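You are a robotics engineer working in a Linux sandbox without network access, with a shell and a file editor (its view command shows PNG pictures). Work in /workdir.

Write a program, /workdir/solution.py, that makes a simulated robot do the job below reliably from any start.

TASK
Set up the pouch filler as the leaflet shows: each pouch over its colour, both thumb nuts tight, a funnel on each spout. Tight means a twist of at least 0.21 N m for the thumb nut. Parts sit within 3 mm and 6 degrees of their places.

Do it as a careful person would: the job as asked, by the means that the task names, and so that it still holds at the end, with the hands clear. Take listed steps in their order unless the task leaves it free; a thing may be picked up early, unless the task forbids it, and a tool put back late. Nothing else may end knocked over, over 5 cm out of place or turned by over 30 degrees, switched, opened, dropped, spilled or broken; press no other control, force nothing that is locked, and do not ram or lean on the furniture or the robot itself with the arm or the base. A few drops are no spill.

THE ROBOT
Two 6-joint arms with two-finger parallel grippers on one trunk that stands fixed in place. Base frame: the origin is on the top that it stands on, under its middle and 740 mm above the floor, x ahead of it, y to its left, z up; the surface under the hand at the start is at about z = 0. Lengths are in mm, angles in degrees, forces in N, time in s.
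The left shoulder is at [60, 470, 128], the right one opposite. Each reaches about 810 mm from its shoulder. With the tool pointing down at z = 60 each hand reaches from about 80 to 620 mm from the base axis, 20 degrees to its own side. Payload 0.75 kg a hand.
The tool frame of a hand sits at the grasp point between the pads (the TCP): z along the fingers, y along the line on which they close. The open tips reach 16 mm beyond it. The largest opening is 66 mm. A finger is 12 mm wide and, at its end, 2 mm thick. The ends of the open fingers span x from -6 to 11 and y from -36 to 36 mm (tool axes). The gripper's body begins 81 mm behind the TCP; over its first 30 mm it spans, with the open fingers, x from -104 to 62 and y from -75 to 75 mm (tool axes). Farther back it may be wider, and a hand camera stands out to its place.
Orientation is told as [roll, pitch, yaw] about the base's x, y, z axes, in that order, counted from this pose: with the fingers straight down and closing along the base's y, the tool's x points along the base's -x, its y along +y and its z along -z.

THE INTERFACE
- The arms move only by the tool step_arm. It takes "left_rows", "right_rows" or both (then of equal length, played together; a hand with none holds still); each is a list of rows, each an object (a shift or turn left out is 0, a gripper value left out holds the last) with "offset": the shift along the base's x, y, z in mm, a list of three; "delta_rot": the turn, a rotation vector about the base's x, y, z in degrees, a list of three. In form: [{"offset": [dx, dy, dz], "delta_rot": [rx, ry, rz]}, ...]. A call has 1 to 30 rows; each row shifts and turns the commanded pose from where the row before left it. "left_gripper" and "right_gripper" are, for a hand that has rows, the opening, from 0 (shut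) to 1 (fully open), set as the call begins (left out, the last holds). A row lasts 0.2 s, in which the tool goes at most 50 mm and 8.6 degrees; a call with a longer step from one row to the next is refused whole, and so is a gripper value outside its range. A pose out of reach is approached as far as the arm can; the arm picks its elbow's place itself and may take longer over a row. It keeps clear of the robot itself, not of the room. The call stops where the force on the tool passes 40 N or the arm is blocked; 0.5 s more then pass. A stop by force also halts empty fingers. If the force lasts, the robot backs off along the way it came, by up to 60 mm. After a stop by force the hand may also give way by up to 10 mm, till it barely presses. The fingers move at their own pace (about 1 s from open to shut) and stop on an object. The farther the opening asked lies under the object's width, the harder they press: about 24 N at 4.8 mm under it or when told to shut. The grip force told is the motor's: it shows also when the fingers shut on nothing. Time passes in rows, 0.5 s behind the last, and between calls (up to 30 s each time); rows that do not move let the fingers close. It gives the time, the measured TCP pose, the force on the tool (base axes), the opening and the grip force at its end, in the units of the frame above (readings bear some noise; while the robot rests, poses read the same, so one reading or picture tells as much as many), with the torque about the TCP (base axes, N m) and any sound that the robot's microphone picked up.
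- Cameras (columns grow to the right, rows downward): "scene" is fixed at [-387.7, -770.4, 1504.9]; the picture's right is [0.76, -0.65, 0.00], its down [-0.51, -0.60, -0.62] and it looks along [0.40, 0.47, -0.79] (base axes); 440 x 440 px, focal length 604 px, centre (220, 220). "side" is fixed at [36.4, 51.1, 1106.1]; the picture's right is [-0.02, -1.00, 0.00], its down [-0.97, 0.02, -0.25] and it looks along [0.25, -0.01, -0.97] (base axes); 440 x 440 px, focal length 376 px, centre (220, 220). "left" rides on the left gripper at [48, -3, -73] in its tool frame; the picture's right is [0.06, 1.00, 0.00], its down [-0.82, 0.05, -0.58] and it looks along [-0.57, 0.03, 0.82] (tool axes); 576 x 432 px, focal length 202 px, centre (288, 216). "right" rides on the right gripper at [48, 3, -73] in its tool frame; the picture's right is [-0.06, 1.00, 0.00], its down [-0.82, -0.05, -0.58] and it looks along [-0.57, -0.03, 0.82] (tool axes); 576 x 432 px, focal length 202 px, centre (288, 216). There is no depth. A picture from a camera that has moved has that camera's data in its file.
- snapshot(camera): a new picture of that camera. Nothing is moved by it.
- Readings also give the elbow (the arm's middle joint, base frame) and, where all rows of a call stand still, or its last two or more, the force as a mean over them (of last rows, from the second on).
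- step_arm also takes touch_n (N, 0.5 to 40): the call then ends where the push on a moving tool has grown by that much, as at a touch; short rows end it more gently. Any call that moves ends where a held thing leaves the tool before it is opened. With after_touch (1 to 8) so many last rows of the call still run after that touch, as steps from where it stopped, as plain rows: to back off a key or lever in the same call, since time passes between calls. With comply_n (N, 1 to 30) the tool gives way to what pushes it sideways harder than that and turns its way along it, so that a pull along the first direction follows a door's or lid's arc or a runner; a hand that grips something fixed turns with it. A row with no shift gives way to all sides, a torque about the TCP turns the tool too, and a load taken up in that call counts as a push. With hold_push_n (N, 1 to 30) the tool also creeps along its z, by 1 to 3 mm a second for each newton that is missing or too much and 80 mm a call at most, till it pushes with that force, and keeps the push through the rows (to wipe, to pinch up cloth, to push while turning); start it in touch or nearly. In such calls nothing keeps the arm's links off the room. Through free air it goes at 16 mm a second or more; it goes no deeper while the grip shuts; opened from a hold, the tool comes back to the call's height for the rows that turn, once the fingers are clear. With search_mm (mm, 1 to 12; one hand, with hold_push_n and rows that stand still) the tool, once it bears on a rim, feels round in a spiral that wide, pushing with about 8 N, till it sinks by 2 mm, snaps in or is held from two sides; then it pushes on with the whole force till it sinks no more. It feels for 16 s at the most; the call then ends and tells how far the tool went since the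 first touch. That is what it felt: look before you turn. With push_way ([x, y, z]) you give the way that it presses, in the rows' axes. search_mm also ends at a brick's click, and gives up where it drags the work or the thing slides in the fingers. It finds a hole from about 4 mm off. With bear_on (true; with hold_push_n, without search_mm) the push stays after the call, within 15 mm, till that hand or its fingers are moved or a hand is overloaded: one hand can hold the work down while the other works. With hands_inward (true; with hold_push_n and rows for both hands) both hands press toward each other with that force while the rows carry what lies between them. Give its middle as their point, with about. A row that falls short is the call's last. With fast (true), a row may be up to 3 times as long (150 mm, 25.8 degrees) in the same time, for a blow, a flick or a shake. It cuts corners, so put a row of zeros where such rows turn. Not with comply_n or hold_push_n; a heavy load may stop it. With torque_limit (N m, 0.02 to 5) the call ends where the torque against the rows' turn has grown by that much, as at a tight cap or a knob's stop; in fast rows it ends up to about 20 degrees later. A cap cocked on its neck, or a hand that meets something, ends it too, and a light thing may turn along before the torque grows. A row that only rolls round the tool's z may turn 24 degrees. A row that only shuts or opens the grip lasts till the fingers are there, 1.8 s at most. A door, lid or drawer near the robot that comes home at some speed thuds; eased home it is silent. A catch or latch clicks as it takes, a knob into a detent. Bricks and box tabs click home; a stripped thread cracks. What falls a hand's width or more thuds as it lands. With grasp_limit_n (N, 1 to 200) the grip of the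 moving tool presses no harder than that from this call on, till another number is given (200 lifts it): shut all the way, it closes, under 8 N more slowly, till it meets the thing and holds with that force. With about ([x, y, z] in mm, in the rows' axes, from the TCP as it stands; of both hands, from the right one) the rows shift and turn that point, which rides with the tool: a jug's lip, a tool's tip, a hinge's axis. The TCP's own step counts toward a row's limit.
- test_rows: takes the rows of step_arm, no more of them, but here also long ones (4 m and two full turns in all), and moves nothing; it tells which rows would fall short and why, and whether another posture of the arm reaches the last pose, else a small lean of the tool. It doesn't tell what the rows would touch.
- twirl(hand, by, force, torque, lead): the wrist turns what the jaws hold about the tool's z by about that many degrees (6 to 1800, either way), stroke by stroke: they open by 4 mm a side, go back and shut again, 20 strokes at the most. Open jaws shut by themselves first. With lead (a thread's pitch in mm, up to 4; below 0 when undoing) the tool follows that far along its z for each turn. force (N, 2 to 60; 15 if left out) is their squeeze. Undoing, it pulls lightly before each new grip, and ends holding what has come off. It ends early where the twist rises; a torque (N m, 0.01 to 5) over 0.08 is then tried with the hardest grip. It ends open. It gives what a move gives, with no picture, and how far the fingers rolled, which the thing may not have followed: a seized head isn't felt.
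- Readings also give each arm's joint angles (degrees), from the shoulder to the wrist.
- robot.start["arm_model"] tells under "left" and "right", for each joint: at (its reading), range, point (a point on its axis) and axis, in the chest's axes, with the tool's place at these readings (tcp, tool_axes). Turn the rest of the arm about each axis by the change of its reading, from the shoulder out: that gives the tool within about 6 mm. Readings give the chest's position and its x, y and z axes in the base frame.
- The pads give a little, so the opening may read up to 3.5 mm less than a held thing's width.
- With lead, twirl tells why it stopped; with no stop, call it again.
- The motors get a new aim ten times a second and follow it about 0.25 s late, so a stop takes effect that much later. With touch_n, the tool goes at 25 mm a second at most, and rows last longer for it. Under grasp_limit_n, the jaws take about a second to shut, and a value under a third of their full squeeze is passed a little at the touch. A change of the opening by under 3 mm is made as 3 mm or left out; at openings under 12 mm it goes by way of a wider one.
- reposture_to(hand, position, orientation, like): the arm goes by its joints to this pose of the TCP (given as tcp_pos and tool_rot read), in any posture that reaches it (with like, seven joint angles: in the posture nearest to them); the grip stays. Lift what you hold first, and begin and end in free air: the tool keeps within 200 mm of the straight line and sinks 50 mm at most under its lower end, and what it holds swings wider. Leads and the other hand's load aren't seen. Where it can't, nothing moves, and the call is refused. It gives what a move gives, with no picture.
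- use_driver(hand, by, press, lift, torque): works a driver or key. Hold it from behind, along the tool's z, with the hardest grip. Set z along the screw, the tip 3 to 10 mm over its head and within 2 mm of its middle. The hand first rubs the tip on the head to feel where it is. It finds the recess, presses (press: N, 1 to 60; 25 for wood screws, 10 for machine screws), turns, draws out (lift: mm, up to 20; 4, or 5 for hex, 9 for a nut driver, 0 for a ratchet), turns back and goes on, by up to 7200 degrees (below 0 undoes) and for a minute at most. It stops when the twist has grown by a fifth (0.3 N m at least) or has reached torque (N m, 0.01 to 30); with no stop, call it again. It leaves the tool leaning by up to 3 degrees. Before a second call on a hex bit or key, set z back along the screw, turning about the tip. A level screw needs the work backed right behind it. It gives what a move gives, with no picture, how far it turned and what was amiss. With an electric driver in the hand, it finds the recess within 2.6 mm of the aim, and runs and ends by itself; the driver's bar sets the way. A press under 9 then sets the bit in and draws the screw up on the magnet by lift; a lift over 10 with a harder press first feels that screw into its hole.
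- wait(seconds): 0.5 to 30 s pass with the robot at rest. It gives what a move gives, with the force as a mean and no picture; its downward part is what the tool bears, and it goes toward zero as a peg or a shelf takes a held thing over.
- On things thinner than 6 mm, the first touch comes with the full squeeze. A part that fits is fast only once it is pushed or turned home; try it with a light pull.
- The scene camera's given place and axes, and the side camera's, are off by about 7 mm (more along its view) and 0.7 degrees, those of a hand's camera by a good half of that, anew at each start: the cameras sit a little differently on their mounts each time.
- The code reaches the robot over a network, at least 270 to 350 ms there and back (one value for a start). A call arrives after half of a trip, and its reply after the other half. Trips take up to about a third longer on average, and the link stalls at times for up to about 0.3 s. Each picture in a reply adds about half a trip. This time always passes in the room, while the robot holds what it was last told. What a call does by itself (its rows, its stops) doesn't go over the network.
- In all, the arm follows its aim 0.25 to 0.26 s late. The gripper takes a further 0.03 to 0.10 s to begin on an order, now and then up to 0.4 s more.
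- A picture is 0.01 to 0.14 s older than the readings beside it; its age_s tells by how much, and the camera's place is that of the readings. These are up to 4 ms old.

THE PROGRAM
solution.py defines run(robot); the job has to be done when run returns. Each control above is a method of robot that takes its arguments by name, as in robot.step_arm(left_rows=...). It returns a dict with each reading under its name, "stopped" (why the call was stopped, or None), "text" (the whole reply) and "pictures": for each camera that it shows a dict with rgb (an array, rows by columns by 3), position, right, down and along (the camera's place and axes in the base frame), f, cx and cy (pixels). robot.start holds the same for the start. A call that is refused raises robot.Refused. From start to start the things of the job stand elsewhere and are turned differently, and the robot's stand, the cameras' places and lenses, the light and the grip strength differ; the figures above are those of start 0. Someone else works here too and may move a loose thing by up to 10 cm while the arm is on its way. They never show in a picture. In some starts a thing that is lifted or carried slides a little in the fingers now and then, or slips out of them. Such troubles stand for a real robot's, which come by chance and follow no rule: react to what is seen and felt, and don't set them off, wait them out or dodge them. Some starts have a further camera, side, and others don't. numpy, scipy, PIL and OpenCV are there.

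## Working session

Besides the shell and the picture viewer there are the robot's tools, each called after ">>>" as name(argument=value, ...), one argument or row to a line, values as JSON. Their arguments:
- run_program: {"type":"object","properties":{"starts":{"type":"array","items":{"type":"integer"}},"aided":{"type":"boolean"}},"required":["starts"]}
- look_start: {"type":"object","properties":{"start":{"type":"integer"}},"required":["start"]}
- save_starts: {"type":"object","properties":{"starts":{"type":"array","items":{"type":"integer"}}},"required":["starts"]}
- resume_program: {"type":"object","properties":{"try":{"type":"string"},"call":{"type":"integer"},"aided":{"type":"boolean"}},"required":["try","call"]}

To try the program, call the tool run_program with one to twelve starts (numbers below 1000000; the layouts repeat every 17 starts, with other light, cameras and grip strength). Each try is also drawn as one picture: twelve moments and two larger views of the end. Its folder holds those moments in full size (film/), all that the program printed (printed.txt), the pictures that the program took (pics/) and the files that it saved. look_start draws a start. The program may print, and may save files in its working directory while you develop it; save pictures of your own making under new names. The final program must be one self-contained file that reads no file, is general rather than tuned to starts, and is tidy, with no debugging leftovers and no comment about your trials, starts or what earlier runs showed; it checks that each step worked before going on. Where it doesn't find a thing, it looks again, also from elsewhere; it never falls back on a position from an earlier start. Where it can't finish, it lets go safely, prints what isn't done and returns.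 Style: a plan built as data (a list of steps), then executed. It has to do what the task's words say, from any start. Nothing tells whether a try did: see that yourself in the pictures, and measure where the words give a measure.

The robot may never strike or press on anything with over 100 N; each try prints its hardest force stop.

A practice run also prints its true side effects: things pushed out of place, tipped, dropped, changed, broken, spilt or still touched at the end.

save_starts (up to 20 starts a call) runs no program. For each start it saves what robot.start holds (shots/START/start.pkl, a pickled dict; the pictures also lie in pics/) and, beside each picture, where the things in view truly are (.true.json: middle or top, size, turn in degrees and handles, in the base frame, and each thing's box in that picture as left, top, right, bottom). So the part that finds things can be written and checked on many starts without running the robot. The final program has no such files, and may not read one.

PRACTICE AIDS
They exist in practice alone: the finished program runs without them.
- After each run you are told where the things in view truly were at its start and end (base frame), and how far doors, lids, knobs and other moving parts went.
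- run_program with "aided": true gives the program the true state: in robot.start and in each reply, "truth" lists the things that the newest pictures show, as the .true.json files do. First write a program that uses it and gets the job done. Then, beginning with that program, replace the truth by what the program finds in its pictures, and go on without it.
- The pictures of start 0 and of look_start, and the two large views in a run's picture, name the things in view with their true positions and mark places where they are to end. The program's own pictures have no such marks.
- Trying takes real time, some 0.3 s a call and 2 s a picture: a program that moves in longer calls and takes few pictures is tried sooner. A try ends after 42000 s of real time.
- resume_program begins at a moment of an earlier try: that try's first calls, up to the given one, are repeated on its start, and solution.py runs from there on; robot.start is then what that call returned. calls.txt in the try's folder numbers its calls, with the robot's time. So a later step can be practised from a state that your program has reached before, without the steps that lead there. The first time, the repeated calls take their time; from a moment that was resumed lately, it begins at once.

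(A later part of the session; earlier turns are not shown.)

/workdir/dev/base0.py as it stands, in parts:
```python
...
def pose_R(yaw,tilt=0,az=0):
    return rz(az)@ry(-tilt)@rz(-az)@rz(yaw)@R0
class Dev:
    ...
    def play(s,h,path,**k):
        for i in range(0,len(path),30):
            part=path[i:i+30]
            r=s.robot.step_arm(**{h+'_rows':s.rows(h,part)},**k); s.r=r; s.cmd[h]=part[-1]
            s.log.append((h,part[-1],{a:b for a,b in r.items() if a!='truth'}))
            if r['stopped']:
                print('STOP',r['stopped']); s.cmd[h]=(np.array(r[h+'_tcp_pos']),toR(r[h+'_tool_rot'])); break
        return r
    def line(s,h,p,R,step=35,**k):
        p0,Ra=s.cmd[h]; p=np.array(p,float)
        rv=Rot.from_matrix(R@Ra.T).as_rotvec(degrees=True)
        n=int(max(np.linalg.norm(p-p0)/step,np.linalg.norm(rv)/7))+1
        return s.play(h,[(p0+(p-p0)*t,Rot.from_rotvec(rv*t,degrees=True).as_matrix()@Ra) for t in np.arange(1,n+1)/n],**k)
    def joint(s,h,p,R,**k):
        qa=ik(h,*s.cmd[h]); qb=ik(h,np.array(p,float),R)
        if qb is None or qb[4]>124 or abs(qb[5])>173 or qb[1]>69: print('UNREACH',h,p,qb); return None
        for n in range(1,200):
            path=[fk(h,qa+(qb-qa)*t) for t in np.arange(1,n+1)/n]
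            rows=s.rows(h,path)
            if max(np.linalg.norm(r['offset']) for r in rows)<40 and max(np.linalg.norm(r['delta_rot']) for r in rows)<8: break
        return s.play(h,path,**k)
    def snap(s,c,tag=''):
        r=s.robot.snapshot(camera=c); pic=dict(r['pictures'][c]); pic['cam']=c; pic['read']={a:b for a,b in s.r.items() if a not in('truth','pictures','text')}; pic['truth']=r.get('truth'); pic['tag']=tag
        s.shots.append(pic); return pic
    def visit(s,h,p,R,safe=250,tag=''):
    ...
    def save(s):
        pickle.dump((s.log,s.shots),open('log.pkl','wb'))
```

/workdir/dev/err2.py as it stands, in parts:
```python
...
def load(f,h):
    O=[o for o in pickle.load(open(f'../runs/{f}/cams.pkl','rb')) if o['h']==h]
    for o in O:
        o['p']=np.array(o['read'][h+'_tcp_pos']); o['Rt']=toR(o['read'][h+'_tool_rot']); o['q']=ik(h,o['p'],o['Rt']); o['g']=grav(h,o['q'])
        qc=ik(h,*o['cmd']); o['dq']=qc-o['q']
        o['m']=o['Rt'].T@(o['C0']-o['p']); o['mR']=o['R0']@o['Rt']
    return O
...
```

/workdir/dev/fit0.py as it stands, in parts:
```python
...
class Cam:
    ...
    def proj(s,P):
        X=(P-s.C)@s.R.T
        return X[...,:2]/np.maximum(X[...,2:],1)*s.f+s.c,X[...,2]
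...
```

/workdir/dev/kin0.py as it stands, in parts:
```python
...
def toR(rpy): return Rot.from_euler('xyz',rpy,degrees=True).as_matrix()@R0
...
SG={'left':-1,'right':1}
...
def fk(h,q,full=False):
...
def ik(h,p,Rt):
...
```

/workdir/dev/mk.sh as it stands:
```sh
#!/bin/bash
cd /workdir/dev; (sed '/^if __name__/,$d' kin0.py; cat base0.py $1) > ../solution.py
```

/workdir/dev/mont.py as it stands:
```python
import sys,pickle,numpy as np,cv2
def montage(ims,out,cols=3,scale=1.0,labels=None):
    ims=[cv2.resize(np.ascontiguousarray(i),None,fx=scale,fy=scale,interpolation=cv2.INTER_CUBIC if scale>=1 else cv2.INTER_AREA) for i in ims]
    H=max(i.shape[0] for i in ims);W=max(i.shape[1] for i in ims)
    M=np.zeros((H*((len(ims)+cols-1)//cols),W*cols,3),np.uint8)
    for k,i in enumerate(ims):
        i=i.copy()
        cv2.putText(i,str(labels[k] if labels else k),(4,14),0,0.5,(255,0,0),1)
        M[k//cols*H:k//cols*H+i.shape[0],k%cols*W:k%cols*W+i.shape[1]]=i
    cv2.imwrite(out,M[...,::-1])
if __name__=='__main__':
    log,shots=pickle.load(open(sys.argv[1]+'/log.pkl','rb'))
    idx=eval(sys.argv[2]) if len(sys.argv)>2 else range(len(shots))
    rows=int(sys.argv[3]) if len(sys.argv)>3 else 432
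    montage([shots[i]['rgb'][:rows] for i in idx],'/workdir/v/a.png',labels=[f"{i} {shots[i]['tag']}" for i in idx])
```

>>> run_program(
  starts=[4],
  aided=true,
)

```text
start 4: the program crashed; ended at 31 s after 27 calls; force stops 0; side effects: none; picture: runs/005_start4/film.png
truly, at the start (base frame, mm): filling stand middle [357.0, -5.0, 71.0], turned -90.0 degrees; pouch rack middle [133.0, 301.0, 20.0], turned -159.0 degrees; blue bridge middle [240.0, -5.0, 5.0], turned -90.0 degrees; empty kale pouch middle [187.0, -330.0, 60.0], turned -78.0 degrees; small funnel middle [482.0, 198.0, 28.0], turned 79.0 degrees; empty kale pouch middle [346.0, -321.0, 60.0], turned -21.0 degrees; small funnel middle [329.0, 235.0, 28.0], turned -176.0 degrees; empty carrot pouch middle [126.0, -40.0, 60.0], turned -150.0 degrees; small funnel middle [412.0, 278.0, 33.0], turned -90.0 degrees; empty carrot pouch middle [485.0, -140.0, 60.0], turned 5.0 degrees; small funnel middle [592.0, 274.0, 28.0], turned 163.0 degrees; thumb nut middle [443.0, -305.0, 10.0], turned 118.0 degrees; thumb nut middle [439.0, -218.0, 10.0], turned 60.0 degrees; leaflet middle [642.0, -5.0, 133.0], turned -90.0 degrees; funnel holder middle [454.0, 321.0, 7.0], turned -90.0 degrees; auger middle [288.0, -460.0, 49.0], turned -90.0 degrees
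truly, at the end (base frame, mm): filling stand middle [357.0, -5.0, 71.0], turned -90.0 degrees; pouch rack middle [133.0, 301.0, 20.0], turned -159.0 degrees; blue bridge middle [240.0, -5.0, 5.0], turned -90.0 degrees; empty kale pouch middle [187.0, -330.0, 60.0], turned -78.0 degrees; small funnel middle [482.0, 198.0, 28.0], turned 79.0 degrees; empty kale pouch middle [346.0, -321.0, 60.0], turned -21.0 degrees; small funnel middle [329.0, 235.0, 28.0], turned -176.0 degrees; empty carrot pouch middle [126.0, -40.0, 60.0], turned -150.0 degrees; small funnel middle [412.0, 278.0, 33.0], turned -90.0 degrees; empty carrot pouch middle [485.0, -140.0, 60.0], turned 5.0 degrees; small funnel middle [592.0, 274.0, 28.0], turned 163.0 degrees; thumb nut middle [443.0, -305.0, 10.0], turned 118.0 degrees; thumb nut middle [439.0, -218.0, 10.0], turned 60.0 degrees; auger middle [288.0, -460.0, 49.0], turned -90.0 degrees; funnel holder middle [454.0, 321.0, 7.0], turned -90.0 degrees; pusher middle [398.0, -455.0, 39.0], turned -90.0 degrees
read [0.2  0.71 0.06 1.71 1.49 0.19] p [-8.6 -1.3 -5.3] F [1.0, 0.0, 0.9] 16.5
1.0 cmd [1. 1. 1. 1. 1. 1.] read [0.43 0.62 0.62 1.76 1.51 0.32] p [-11.5  -0.7  -7.5] F [-0.2, -1.2, -0.7] 17.6
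1.2 cmd [1.2 1.2 1.2 1.2 1.2 1.2] read [0.66 0.69 0.54 2.1  1.88 0.56] p [-14.3  -1.8  -7.5] F [-1.8, 0.4, 0.4] 18.6
1.0 cmd [1. 1. 1. 1. 1. 1.] read [0.63 0.7  0.55 2.21 1.95 0.53] p [-14.6  -1.7  -7.6] F [-0.8, 0.6, 0.4] 19.6
0.8 cmd [0.8 0.8 0.8 0.8 0.8 0.8] read [0.41 0.68 0.57 2.06 1.57 0.3 ] p [-12.2  -1.3  -7.6] F [0.3, 0.5, 1.3] 20.6
0.6 cmd [0.6 0.6 0.6 0.6 0.6 0.6] read [0.26 0.64 0.6  1.85 1.51 0.24] p [-10.7  -0.2  -7.5] F [-0.2, 1.6, -1.1] 21.6
0.4 cmd [0.4 0.4 0.4 0.4 0.4 0.4] read [0.11 0.62 0.55 1.51 1.21 0.09] p [-8.2  0.3 -7.2] F [0.1, 0.7, -0.7] 22.7
0.2 cmd [0.2 0.2 0.2 0.2 0.2 0.2] read [-0.07  0.66 -0.08  1.16  1.32 -0.08] p [-5.   0.4 -4.3] F [-0.6, 0.4, -2.0] 23.7
0.0 cmd [ 0.  0.  0. -0.  0.  0.] read [-0.26  0.63 -0.23  1.    0.81 -0.18] p [-2.  -0.1 -3.4] F [1.0, -2.0, -0.2] 24.7
-0.2 cmd [-0.2 -0.2 -0.2 -0.2 -0.2 -0.2] read [-0.59  0.59 -0.39  0.98  0.83 -0.41] p [ 0.2  1.1 -2.2] F [-0.5, 1.1, -1.0] 25.7
-0.4 cmd [-0.4 -0.4 -0.4 -0.4 -0.4 -0.4] read [-0.81  0.53 -0.63  0.74  0.65 -1.02] p [ 3.   1.6 -0.6] F [0.4, -0.5, -0.8] 26.7
-0.6 cmd [-0.6 -0.6 -0.6 -0.6 -0.6 -0.6] read [-0.98  0.5  -0.83  0.62  0.69 -1.19] p [4.6 2.3 0.7] F [-0.2, -0.4, -2.4] 27.7
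-0.8 cmd [-0.8 -0.8 -0.8 -0.8 -0.8 -0.8] read [-1.23  0.28 -1.21  0.47  0.4  -1.34] p [7.8 2.3 4.3] F [0.4, 0.5, -0.5] 28.7
-1.0 cmd [-1. -1. -1. -1. -1. -1.] read [-1.51 -0.02 -1.39  0.43  0.19 -1.63] p [10.1  3.   7.5] F [1.5, -0.7, 0.3] 29.8
-1.2 cmd [-1.2 -1.2 -1.2 -1.2 -1.2 -1.2] read [-1.52 -0.32 -1.6  -0.11 -0.08 -1.62] p [12.4  3.4 10.8] F [0.7, -0.6, -1.0] 30.8
Traceback (most recent call last):
  File "solution.py", line 96, in run
    d.play(h,[fk(h,q0+(-1)**k*3)]);
    ~~~~~~^^^^^^^^^^^^^^^^^^^^^^^^
  File "solution.py", line 51, in play
    r=s.robot.step_arm(**{h+'_rows':s.rows(h,part)},**k); s.r=r; s.cmd[h]=part[-1]
Refused: row 1 steps farther than a row can; nothing moved
```

```bash
cd /workdir/dev; head -12 ../runs/005_start4/printed.txt | cut -c1-170; cat > fr2.py <<'E'
from err1 import *
log,SS=pickle.load(open(f'../runs/004_start12/log.pkl','rb'))
for h,c,r in log[1:30]:
    p=np.array(r[h+'_tcp_pos']); R=toR(r[h+'_tool_rot'])
    print(h,p-c[0],Rot.from_matrix(R@c[1].T).as_rotvec(degrees=True),ik(h,p,R)-ik(h,*c),r['time'])
E
python3 fr2.py
```

```text
arr cmd [ 0.  0.  0. -0.  0.  0.] read [-0.27  0.92 -1.    0.77  0.92 -0.08] p [ 0.5 -1.7 -1.5] F [2.8, -3.0, -0.1] 3.9
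wait cmd [ 0.  0.  0. -0.  0.  0.] read [-0.31  0.82 -0.69  0.88  0.79 -0.13] p [-0.1 -1.1 -2.4] F [2.5, -2.5, 2.4] 5.7
wait cmd [ 0.  0.  0. -0.  0.  0.] read [-0.31  0.79 -0.66  0.88  0.8  -0.13] p [-0.2 -1.  -2.3] F [2.7, -2.1, 0.8] 7.6
wait cmd [ 0.  0.  0. -0.  0.  0.] read [-0.32  0.75 -0.62  0.88  0.8  -0.13] p [-0.3 -0.8 -2.2] F [2.1, -2.3, 0.5] 9.4
0.1 cmd [0.1 0.1 0.1 0.1 0.1 0.1] read [-0.28  0.83 -0.63  0.89  0.84 -0.1 ] p [-0.5 -1.  -2.7] F [2.0, -2.4, 0.5] 10.4
0.2 cmd [0.2 0.2 0.2 0.2 0.2 0.2] read [-0.25  0.7  -0.26  0.9   0.69 -0.07] p [-1.4 -0.4 -3.7] F [2.0, -2.8, 0.6] 11.4
0.3 cmd [0.3 0.3 0.3 0.3 0.3 0.3] read [-0.29  0.67 -0.17  1.24  1.1  -0.11] p [-3.2  0.4 -3.9] F [-0.2, 0.5, -0.9] 12.4
0.4 cmd [0.4 0.4 0.4 0.4 0.4 0.4] read [-0.2   0.67 -0.19  1.24  1.12 -0.12] p [-3.7  0.  -3.8] F [0.6, -1.7, 1.1] 13.4
0.5 cmd [0.5 0.5 0.5 0.5 0.5 0.5] read [-0.16  0.67 -0.15  1.45  1.26 -0.08] p [-4.9 -0.2 -4. ] F [0.7, -1.1, -0.1] 14.4
0.6 cmd [0.6 0.6 0.6 0.6 0.6 0.6] read [0.   0.66 0.07 1.48 1.25 0.08] p [-6.4 -0.4 -5. ] F [1.5, -2.0, 1.7] 15.5
0.8 cmd [0.8 0.8 0.8 0.8 0.8 0.8] read [0.2  0.71 0.06 1.71 1.49 0.19] p [-8.6 -1.3 -5.3] F [1.0, 0.0, 0.9] 16.5
1.0 cmd [1. 1. 1. 1. 1. 1.] read [0.43 0.62 0.62 1.76 1.51 0.32] p [-11.5  -0.7  -7.5] F [-0.2, -1.2, -0.7] 17.6
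left [ 1.77 -0.44 -1.66] [0.66 0.37 0.45] [ 0.15  0.61 -0.58 -0.56  0.39  0.79] 4.1
left [-1.94  1.39  4.37] [-0.85  0.33  0.2 ] [-0.39 -0.71  0.04  0.83  0.3  -0.19] 8.0
left [ 1.5  -1.35 -5.27] [1.8  2.4  0.08] [-0.62  1.68 -2.29  2.65  2.94 -2.16] 14.3
left [-1.77  0.88  3.84] [1.78 1.04 0.13] [ 0.35  1.02 -2.06 -0.51  3.04  0.46] 19.2
left [-1.16  2.52  3.27] [ 1.89  0.97 -0.09] [ 0.    0.97 -1.98 -0.06  3.13 -0.09] 22.9
left [-6.94 -1.08  1.89] [1.81 0.71 1.21] [ 0.91  3.55 -7.2  -0.71  5.49  1.76] 26.9
left [-5.28 -2.66 -4.29] [0.22 1.19 0.44] [0.42 0.25 0.47 0.75 0.23 0.97] 34.4
left [-6.3  -1.8   0.87] [1.76 2.04 1.12] [ 0.55  1.36 -1.66  0.89  2.84  1.67] 40.0
left [-7.49  0.   -0.59] [2.13 1.48 0.44] [ 0.73  1.68 -3.27 -0.19  3.67  2.31] 44.4
left [-5.04 -1.62 -1.95] [ 0.87 -0.54  0.78] [ 0.95  0.69 -0.79 -0.84  0.79  1.38] 53.0
left [-3.71 -3.04 -2.33] [ 1.26 -0.19  1.02] [ 1.16  0.6  -0.41 -0.99  0.61  2.06] 56.9
left [-6.1  -1.58  1.86] [1.05 2.19 0.85] [ 0.7   1.12 -1.94  0.75  3.14  1.25] 64.8
left [-6.55  2.18  6.57] [-0.86  0.19  0.34] [ 1.32 -1.12 -0.12  0.09  1.33  1.05] 71.5
left [-6.09  2.62  0.99] [ 0.13 -0.52  1.17] [ 0.72 -1.57  2.52 -0.54 -1.03  1.8 ] 75.8
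left [-5.44 -1.19  1.66] [ 0.49 -0.42  0.53] [ 1.36  0.05 -0.37 -0.57  0.62  1.81] 79.9
left [-6.45  2.22  4.43] [0.04 0.61 0.83] [ 0.26 -1.43  1.02 -0.06 -0.03  1.48] 84.4
left [-7.29  0.62  2.23] [-0.56  0.29  0.63] [ 0.39 -1.32  1.48  0.6  -0.4   1.14] 88.8
left [-4.84 -1.37  1.37] [0.24 0.59 0.46] [ 0.6  -0.07 -0.18  0.27  0.82  1.03] 92.5
left [-7.78  3.15  2.72] [-0.39  0.14  1.1 ] [ 0.47 -1.6   1.71  0.34 -0.35  1.6 ] 96.3
left [-8.04 -0.87  2.12] [1.35 1.8  0.78] [ 0.63  1.06 -2.02  0.67  3.12  1.64] 102.3
left [-8.4   1.57  1.6 ] [1.94 1.19 1.12] [ 0.73  0.54 -1.25 -0.43  2.95  1.73] 106.3
left [-5.54 -1.   -6.2 ] [3.16 1.47 0.51] [ 0.65  2.44 -2.58  0.04  3.62  1.17] 110.2
left [-4.91  1.16 -7.82] [ 2.18  2.68 -0.1 ] [ 0.27  1.33 -0.98 -0.43  2.66  1.69] 114.9
left [-8.86  0.16  0.78] [2.01 0.7  0.77] [ 0.86  4.46 -8.66  0.2   6.32  1.72] 119.9
left [-5.11 -2.76 -2.21] [2.15 1.55 0.42] [ 0.52  1.92 -2.1   0.64  2.76  1.02] 124.3
left [-6.64  0.84  2.29] [0.13 1.08 0.08] [ 0.65 -0.65  0.11  0.04  0.79  1.46] 130.7
left [-6.12 -0.85  0.99] [1.86 1.8  1.12] [ 1.05  1.16 -1.2   0.3   2.59  2.23] 137.5
left [-8.11  1.2   2.62] [-0.27  0.17  0.56] [ 0.58 -1.52  1.91  0.3  -0.51  1.21] 144.3
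left [-3.56 -1.48 -1.2 ] [1.75 2.12 0.78] [ 0.8   1.34 -1.64 -0.66  2.85  1.7 ] 151.3
```

```bash
cd /workdir/dev; python3 -c "
import pickle,numpy as np,cv2
from mont import montage
log,S=pickle.load(open('../runs/004_start4/log.pkl','rb'))
G=[s for s in S if s['tag'] and s['cam']=='right']
print([(s['read']['right_gripper_width'],s['read']['right_finger_force']) for s in G])
g=lambda i:(255*np.clip(i/140.,0,1)**.6).astype(np.uint8)
ims=[]
for k in (6,4):
    im=cv2.resize(g(G[k]['rgb'])[140:,288:],None,fx=3,fy=3,interpolation=cv2.INTER_CUBIC)
    for x in range(300,576,50): cv2.line(im,((x-288)*3+1,0),((x-288)*3+1,900),(0,200,255),1); cv2.putText(im,str(x),((x-288)*3+3,28),0,.4,(255,0,0))
    for y in range(150,432,50): cv2.line(im,(0,(y-140)*3+1),(900,(y-140)*3+1),(0,200,255),1); cv2.putText(im,str(y),(3,(y-140)*3+14),0,.4,(255,0,0))
    ims.append(im)
montage(ims,'/workdir/v/a.png',2,1)
"
```

```text
[(0.0, 14.4), (9.9, 0.0), (20.1, 0.0), (29.9, 0.0), (40.1, 0.0), (53.0, 0.0), (66.0, 0.0)]
```

View /workdir/v/a.png

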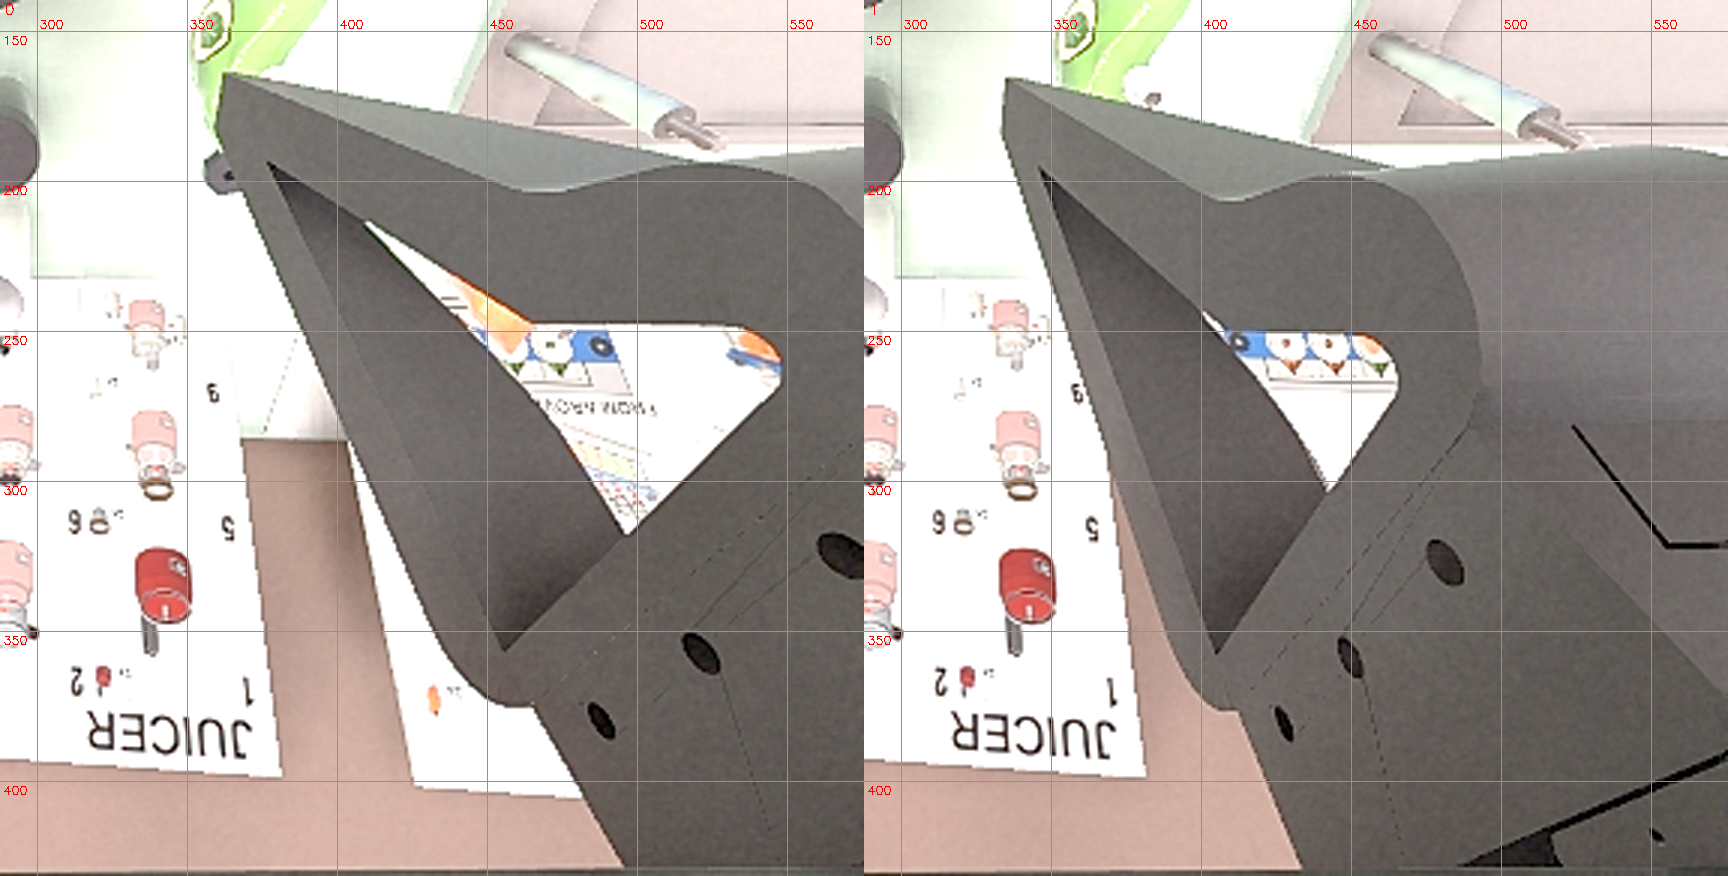

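```bash
cd /workdir/dev; cat > fing1.py <<'E'
from err2 import *
O=load('004_start4','right'); m=np.mean([o['m'] for o in O],0); mR=Rot.from_matrix([o['mR'] for o in O]).mean().as_matrix()
c=Cam(m+[-1.5,-2.4,-5.5],mR@rv([.3,.05,.21]).T,202.4,288,216)
pts={'A':((362.3,164),(335,165.7)),'B':((360,183),(333.7,184.7)),'C':((377,193.4),(346,195)),'D':((455.7,356.7),(405.3,357.7)),'E':((462.7,203.7),(409,206.7)),'F':((466,247.3),(409,250)),'H':((465.3,374.7),(412.3,376.7)),'hole1':((488,380),(428,381)),'hole2':((521,357),(450,358.7)),'top':((522,193.5),(450,198))}
for k,(a,b) in pts.items():
    r=least_squares(lambda P:np.r_[c.proj(P+[0,33,0])[0]-a,c.proj(P+[0,20.05,0])[0]-b],[0,0,0]); print(k,r.x,r.fun)
print(mR,m)
E
python3 fing1.py
```

```text
A [ 8.43  0.33 14.19] [ 0.    0.05 -0.   -0.05]
B [-0.63 -0.04 12.24] [ 0.01  0.13 -0.01 -0.13]
C [ 2.33  2.05 -3.84] [-0.   -0.01  0.    0.01]
D [-17.49   7.48 -56.86] [ 0.  0. -0. -0.]
E [ 17.06   8.6  -36.57] [ 0.01  0.17 -0.01 -0.17]
F [ 10.41   6.49 -44.86] [ 0.01  0.18 -0.01 -0.18]
H [-18.37   7.73 -60.59] [ 0.01  0.57 -0.01 -0.57]
hole1 [-12.24   8.11 -63.3 ] [ 0.    0.04 -0.   -0.04]
hole2 [ -0.29   8.35 -63.21] [ 0.    0.16 -0.   -0.16]
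top [ 25.07   9.42 -46.06] [ 0.02  0.41 -0.02 -0.42]
[[-0.06  1.   -0.  ]
 [-0.82 -0.05 -0.58]
 [-0.57 -0.03  0.82]] [ 47.55   2.79 -73.77]
```

```bash
cd /workdir/dev; python3 - <<'E'
import pickle
log,SS=pickle.load(open(f'../runs/004_start12/log.pkl','rb'))
keys=set()
for h,c,r in log:
    for k in r:
        if k not in keys and not k.startswith(('left_','right_','chest')): print(k,str(r[k])[:200] if k!='text' else '')
        keys.add(k)
E
cat > exp3.py <<'E'
def run(robot):
    np.set_printoptions(precision=2,suppress=True,linewidth=200)
    d=Dev(robot); h='left'
    d.joint('right',[280,-430,300],pose_R(0))
    def rq(): r=d.r; return ik(h,np.array(r[h+'_tcp_pos']),toR(r[h+'_tool_rot']))
    p0=np.array([330,150,200.]); q0=ik(h,p0,pose_R(-45))
    d.joint(h,p0,pose_R(-45))
    for j,st,n in((0,.08,6),(1,.2,8),(2,.12,8),(4,.12,6)):
        out=[]
        for a in list(range(n+1))+list(range(n-1,-n-1,-1))+list(range(-n+1,1)):
            d.play(h,[fk(h,q0+np.eye(6)[j]*a*st)]); out.append('%.2f:%.2f'%(a*st,(rq()-q0)[j]))
        print('J',j+1,' '.join(out))
    rng=np.random.default_rng(0)
    for name,seq in(('none',(0,)),('d1',(1.5,-1.3,1.1,-.9,.7,-.5,.3,-.15,0)),('d2',(1.3,1.3,-1.1,-1.1,.9,.9,-.7,-.7,.5,.5,-.3,-.3,0))):
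      for k in range(5):
        d.joint(h,*fk(h,q0+rng.normal(0,3,6))); d.joint(h,*fk(h,q0))
        amp=np.array([.3,1.0,.6,.4,.4,.3])
        d.play(h,[fk(h,q0+amp*a) for a in seq]); print(name,rq()-q0,np.array(d.r[h+'_tcp_pos'])-p0,d.r[h+'_force'])
E
./mk.sh exp3.py
```

```text
stopped None
text 
time 2.2
right joints allow a turn about the tool's z of [160.0, -180.0]
pictures {}
left joints allow a turn about the tool's z of [220.0, -130.0]
left hand out of reach, approached as far as the arm can row 5 (row 5: the arm is stretched; short by 7.0 mm and 1.0 degrees)
```

>>> run_program(
  starts=[4],
  aided=true,
)

```text
start 4: the program ran to its end; ended at 192 s after 163 calls; force stops 0; side effects: none; picture: runs/006_start4/film.png
truly, at the start (base frame, mm): filling stand middle [357.0, -5.0, 71.0], turned -90.0 degrees; pouch rack middle [133.0, 301.0, 20.0], turned -159.0 degrees; blue bridge middle [240.0, -5.0, 5.0], turned -90.0 degrees; empty kale pouch middle [187.0, -330.0, 60.0], turned -78.0 degrees; small funnel middle [482.0, 198.0, 28.0], turned 79.0 degrees; empty kale pouch middle [346.0, -321.0, 60.0], turned -21.0 degrees; small funnel middle [329.0, 235.0, 28.0], turned -176.0 degrees; empty carrot pouch middle [126.0, -40.0, 60.0], turned -150.0 degrees; small funnel middle [412.0, 278.0, 33.0], turned -90.0 degrees; empty carrot pouch middle [485.0, -140.0, 60.0], turned 5.0 degrees; small funnel middle [592.0, 274.0, 28.0], turned 163.0 degrees; thumb nut middle [443.0, -305.0, 10.0], turned 118.0 degrees; thumb nut middle [439.0, -218.0, 10.0], turned 60.0 degrees; leaflet middle [642.0, -5.0, 133.0], turned -90.0 degrees; funnel holder middle [454.0, 321.0, 7.0], turned -90.0 degrees; auger middle [288.0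, -460.0, 49.0], turned -90.0 degrees
truly, at the end (base frame, mm): filling stand middle [357.0, -5.0, 71.0], turned -90.0 degrees; pouch rack middle [133.0, 301.0, 20.0], turned -159.0 degrees; blue bridge middle [240.0, -5.0, 5.0], turned -90.0 degrees; empty kale pouch middle [187.0, -330.0, 60.0], turned -78.0 degrees; small funnel middle [482.0, 198.0, 28.0], turned 79.0 degrees; empty kale pouch middle [346.0, -321.0, 60.0], turned -21.0 degrees; small funnel middle [329.0, 235.0, 28.0], turned -176.0 degrees; empty carrot pouch middle [126.0, -40.0, 60.0], turned -150.0 degrees; small funnel middle [412.0, 278.0, 33.0], turned -90.0 degrees; empty carrot pouch middle [485.0, -140.0, 60.0], turned 5.0 degrees; small funnel middle [592.0, 274.0, 28.0], turned 163.0 degrees; thumb nut middle [443.0, -305.0, 10.0], turned 118.0 degrees; thumb nut middle [439.0, -218.0, 10.0], turned 60.0 degrees; auger middle [288.0, -460.0, 49.0], turned -90.0 degrees; funnel holder middle [454.0, 321.0, 7.0], turned -90.0 degrees; pusher middle [398.0, -455.0, 39.0], turned -90.0 degrees
J 1 0.00:-0.32 0.08:-0.33 0.16:-0.36 0.24:-0.35 0.32:-0.34 0.40:-0.30 0.48:-0.19 0.40:-0.19 0.32:-0.19 0.24:-0.19 0.16:-0.24 0.08:-0.24 0.00:-0.32 -0.08:-0.35 -0.16:-0.36 -0.24:-0.47 -0.32:-0.48 -0.40:-0.60 -0.48:-0.61 -0.40:-0.61 -0.32:-0.62 -0.24:-0.61 -0.16:-0.61 -0.08:-0.55 0.00:-0.55
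J 2 0.00:0.34 0.20:0.29 0.40:0.36 0.60:0.32 0.80:0.40 1.00:0.49 1.20:0.56 1.40:0.58 1.60:1.09 1.40:1.09 1.20:1.11 1.00:1.10 0.80:1.07 0.60:1.10 0.40:1.04 0.20:1.02 0.00:0.96 -0.20:0.80 -0.40:0.63 -0.60:0.18 -0.80:0.11 -1.00:0.08 -1.20:-0.37 -1.40:-0.48 -1.60:-0.49 -1.40:-0.51 -1.20:-0.52 -1.00:-0.56 -0.80:-0.64 -0.60:-0.61 -0.40:-0.62 -0.20:-0.64 0.00:-0.49
J 3 0.00:-0.49 0.12:-0.57 0.24:-0.25 0.36:-0.24 0.48:-0.24 0.60:-0.16 0.72:0.08 0.84:0.04 0.96:0.10 0.84:0.05 0.72:0.05 0.60:0.15 0.48:0.13 0.36:0.08 0.24:-0.09 0.12:-0.41 0.00:-0.41 -0.12:-0.45 -0.24:-0.59 -0.36:-0.65 -0.48:-0.77 -0.60:-0.73 -0.72:-0.85 -0.84:-0.83 -0.96:-1.29 -0.84:-1.35 -0.72:-1.33 -0.60:-1.31 -0.48:-1.03 -0.36:-1.02 -0.24:-1.02 -0.12:-0.63 0.00:-0.70
J 5 0.00:0.72 0.12:0.69 0.24:1.13 0.36:1.12 0.48:1.10 0.60:1.22 0.72:1.17 0.60:1.14 0.48:1.12 0.36:1.11 0.24:1.08 0.12:1.08 0.00:0.81 -0.12:0.81 -0.24:0.81 -0.36:0.81 -0.48:0.52 -0.60:0.53 -0.72:0.53 -0.60:0.43 -0.48:0.44 -0.36:0.43 -0.24:0.40 -0.12:0.72 0.00:0.72
none [-0.43 -0.07 -0.2   1.25  0.87 -0.35] [-2.5  1.   1.6] [-0.9, 1.8, -1.8]
none [-0.49  0.96 -0.94  0.85  0.62 -0.61] [ 2.1 -1.5 -2.1] [2.9, -1.7, 0.5]
none [-0.32  0.46 -0.71  0.94  0.68 -0.54] [-0.2 -1.2  0.4] [0.5, -1.8, 0.6]
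none [-0.4   0.81 -0.65  0.98  0.76 -0.22] [ 0.1 -0.9 -2.5] [1.9, -2.8, -0.9]
none [-0.49  0.71 -0.62  0.93  0.35 -0.61] [ 1.5 -1.3 -1.9] [2.2, -2.9, 0.4]
d1 [-0.46  0.42 -0.53  0.95  0.73 -0.48] [ 0.   0.1 -0.3] [1.5, -1.9, 0.7]
d1 [-0.42  0.24 -0.31  1.06  0.79 -0.44] [-1.3  0.6 -0.1] [0.8, 0.3, -0.1]
d1 [-0.4   0.26 -0.26  0.95  0.63 -0.42] [-0.9  0.4 -0.5] [1.1, -1.6, 0.3]
d1 [-0.36  0.   -0.05  0.95  0.68 -0.28] [-1.9  1.2  0.3] [0.6, -0.5, 0.4]
d1 [-0.3   0.46 -0.35  0.78  0.93 -0.41] [-1.3  0.7 -1.5] [-0.7, 0.3, -0.7]
d2 [-0.44  0.13 -0.25  1.04  0.65 -0.76] [-1.1  0.6  0.4] [0.7, 0.2, -0.4]
d2 [-0.28 -0.03 -0.14  0.95  0.7  -0.2 ] [-2.2  0.7  1. ] [-0.6, -0.1, -0.3]
d2 [-0.3  -0.13 -0.31  0.94  0.97 -0.41] [-2.4  1.1  2.6] [-1.0, 1.0, -1.1]
d2 [-0.2   0.08 -0.25  0.95  0.7  -0.02] [-2.3 -0.1  0.8] [0.2, -1.6, 1.4]
d2 [-0.22  0.15 -0.33  0.95  0.81 -0.44] [-2.2  0.   0.7] [-0.1, 0.7, -1.0]
```

```bash
cd /workdir/dev; cat > exp4.py <<'E'
SURVEY=[((330,140,260),0,0,0),((410,200,300),0,25,0),((400,380,300),60,15,40),((360,370,320),95,0,0),((330,200,230),60,20,10),((190,160,300),0,0,0),((340,60,240),-45,35,-70),((260,110,280),-90,0,0),((390,330,300),-90,0,0),((400,150,260),-150,15,-120),((220,190,280),-185,0,0),((330,300,300),-20,0,0)]
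def run(robot):
    d=Dev(robot)
    def park(h): d.joint(h,[330,-SG[h]*400,300],pose_R(0))
    for h,o in(('left','right'),('right','left')):
        s=-SG[h]; park(o)
        for p,yaw,tilt,az in SURVEY:
            if d.joint(h,[p[0],p[1]*s,p[2]],pose_R(yaw*s,tilt,az*s)) is not None: pic=d.snap(h,'survey'); print(h,d.r[h+'_joint angles'],d.r[h+'_elbow'])
    park('right')
    T={(t['name'],tuple(t['centre'])):t for s in d.shots for t in s['truth'] or []}
    h='left'
    def side(c,az,tilt,z,dist,yaw=None):
        a=np.radians(az); d.visit(h,[c[0]-dist*np.cos(a),c[1]-dist*np.sin(a),z],pose_R(az if yaw is None else yaw,tilt,az),safe=200,tag='close')
    for (n,c),t in T.items():
        if c[0]<175 and c[1]>-140:
            az=np.degrees(np.arctan2(c[1]-470,c[0]-60))
            if 'nut' in n: side(c,az,50,50,65); side(c,az,30,50,35); side(c,az,0,50,0)
            if 'pouch' in n: side(c,az,45,120,100); side(c,az,30,160,30); side(c,az-35,40,150,70); side(c,az+35,40,150,70); side(c,az,0,165,0)
            if 'funnel' in n: side(c,az,45,75,80); side(c,az,30,95,30); side(c,az,0,95,0); side(c,az,0,95,-30)
        if 'rack' in n:
            for k in (0,90): d.visit(h,[c[0],c[1],110],pose_R((t['yaw']+k+90)%180-130),safe=200,tag='close')
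        if 'stand' in n:
            side((c[0],c[1]+150),-70,45,150,70); side((c[0],c[1]+150),-50,20,180,20); side((c[0],c[1]+70),-60,25,120,-20,yaw=-20)
    d.save()
E
./mk.sh exp4.py
```

```text
(no output)
```

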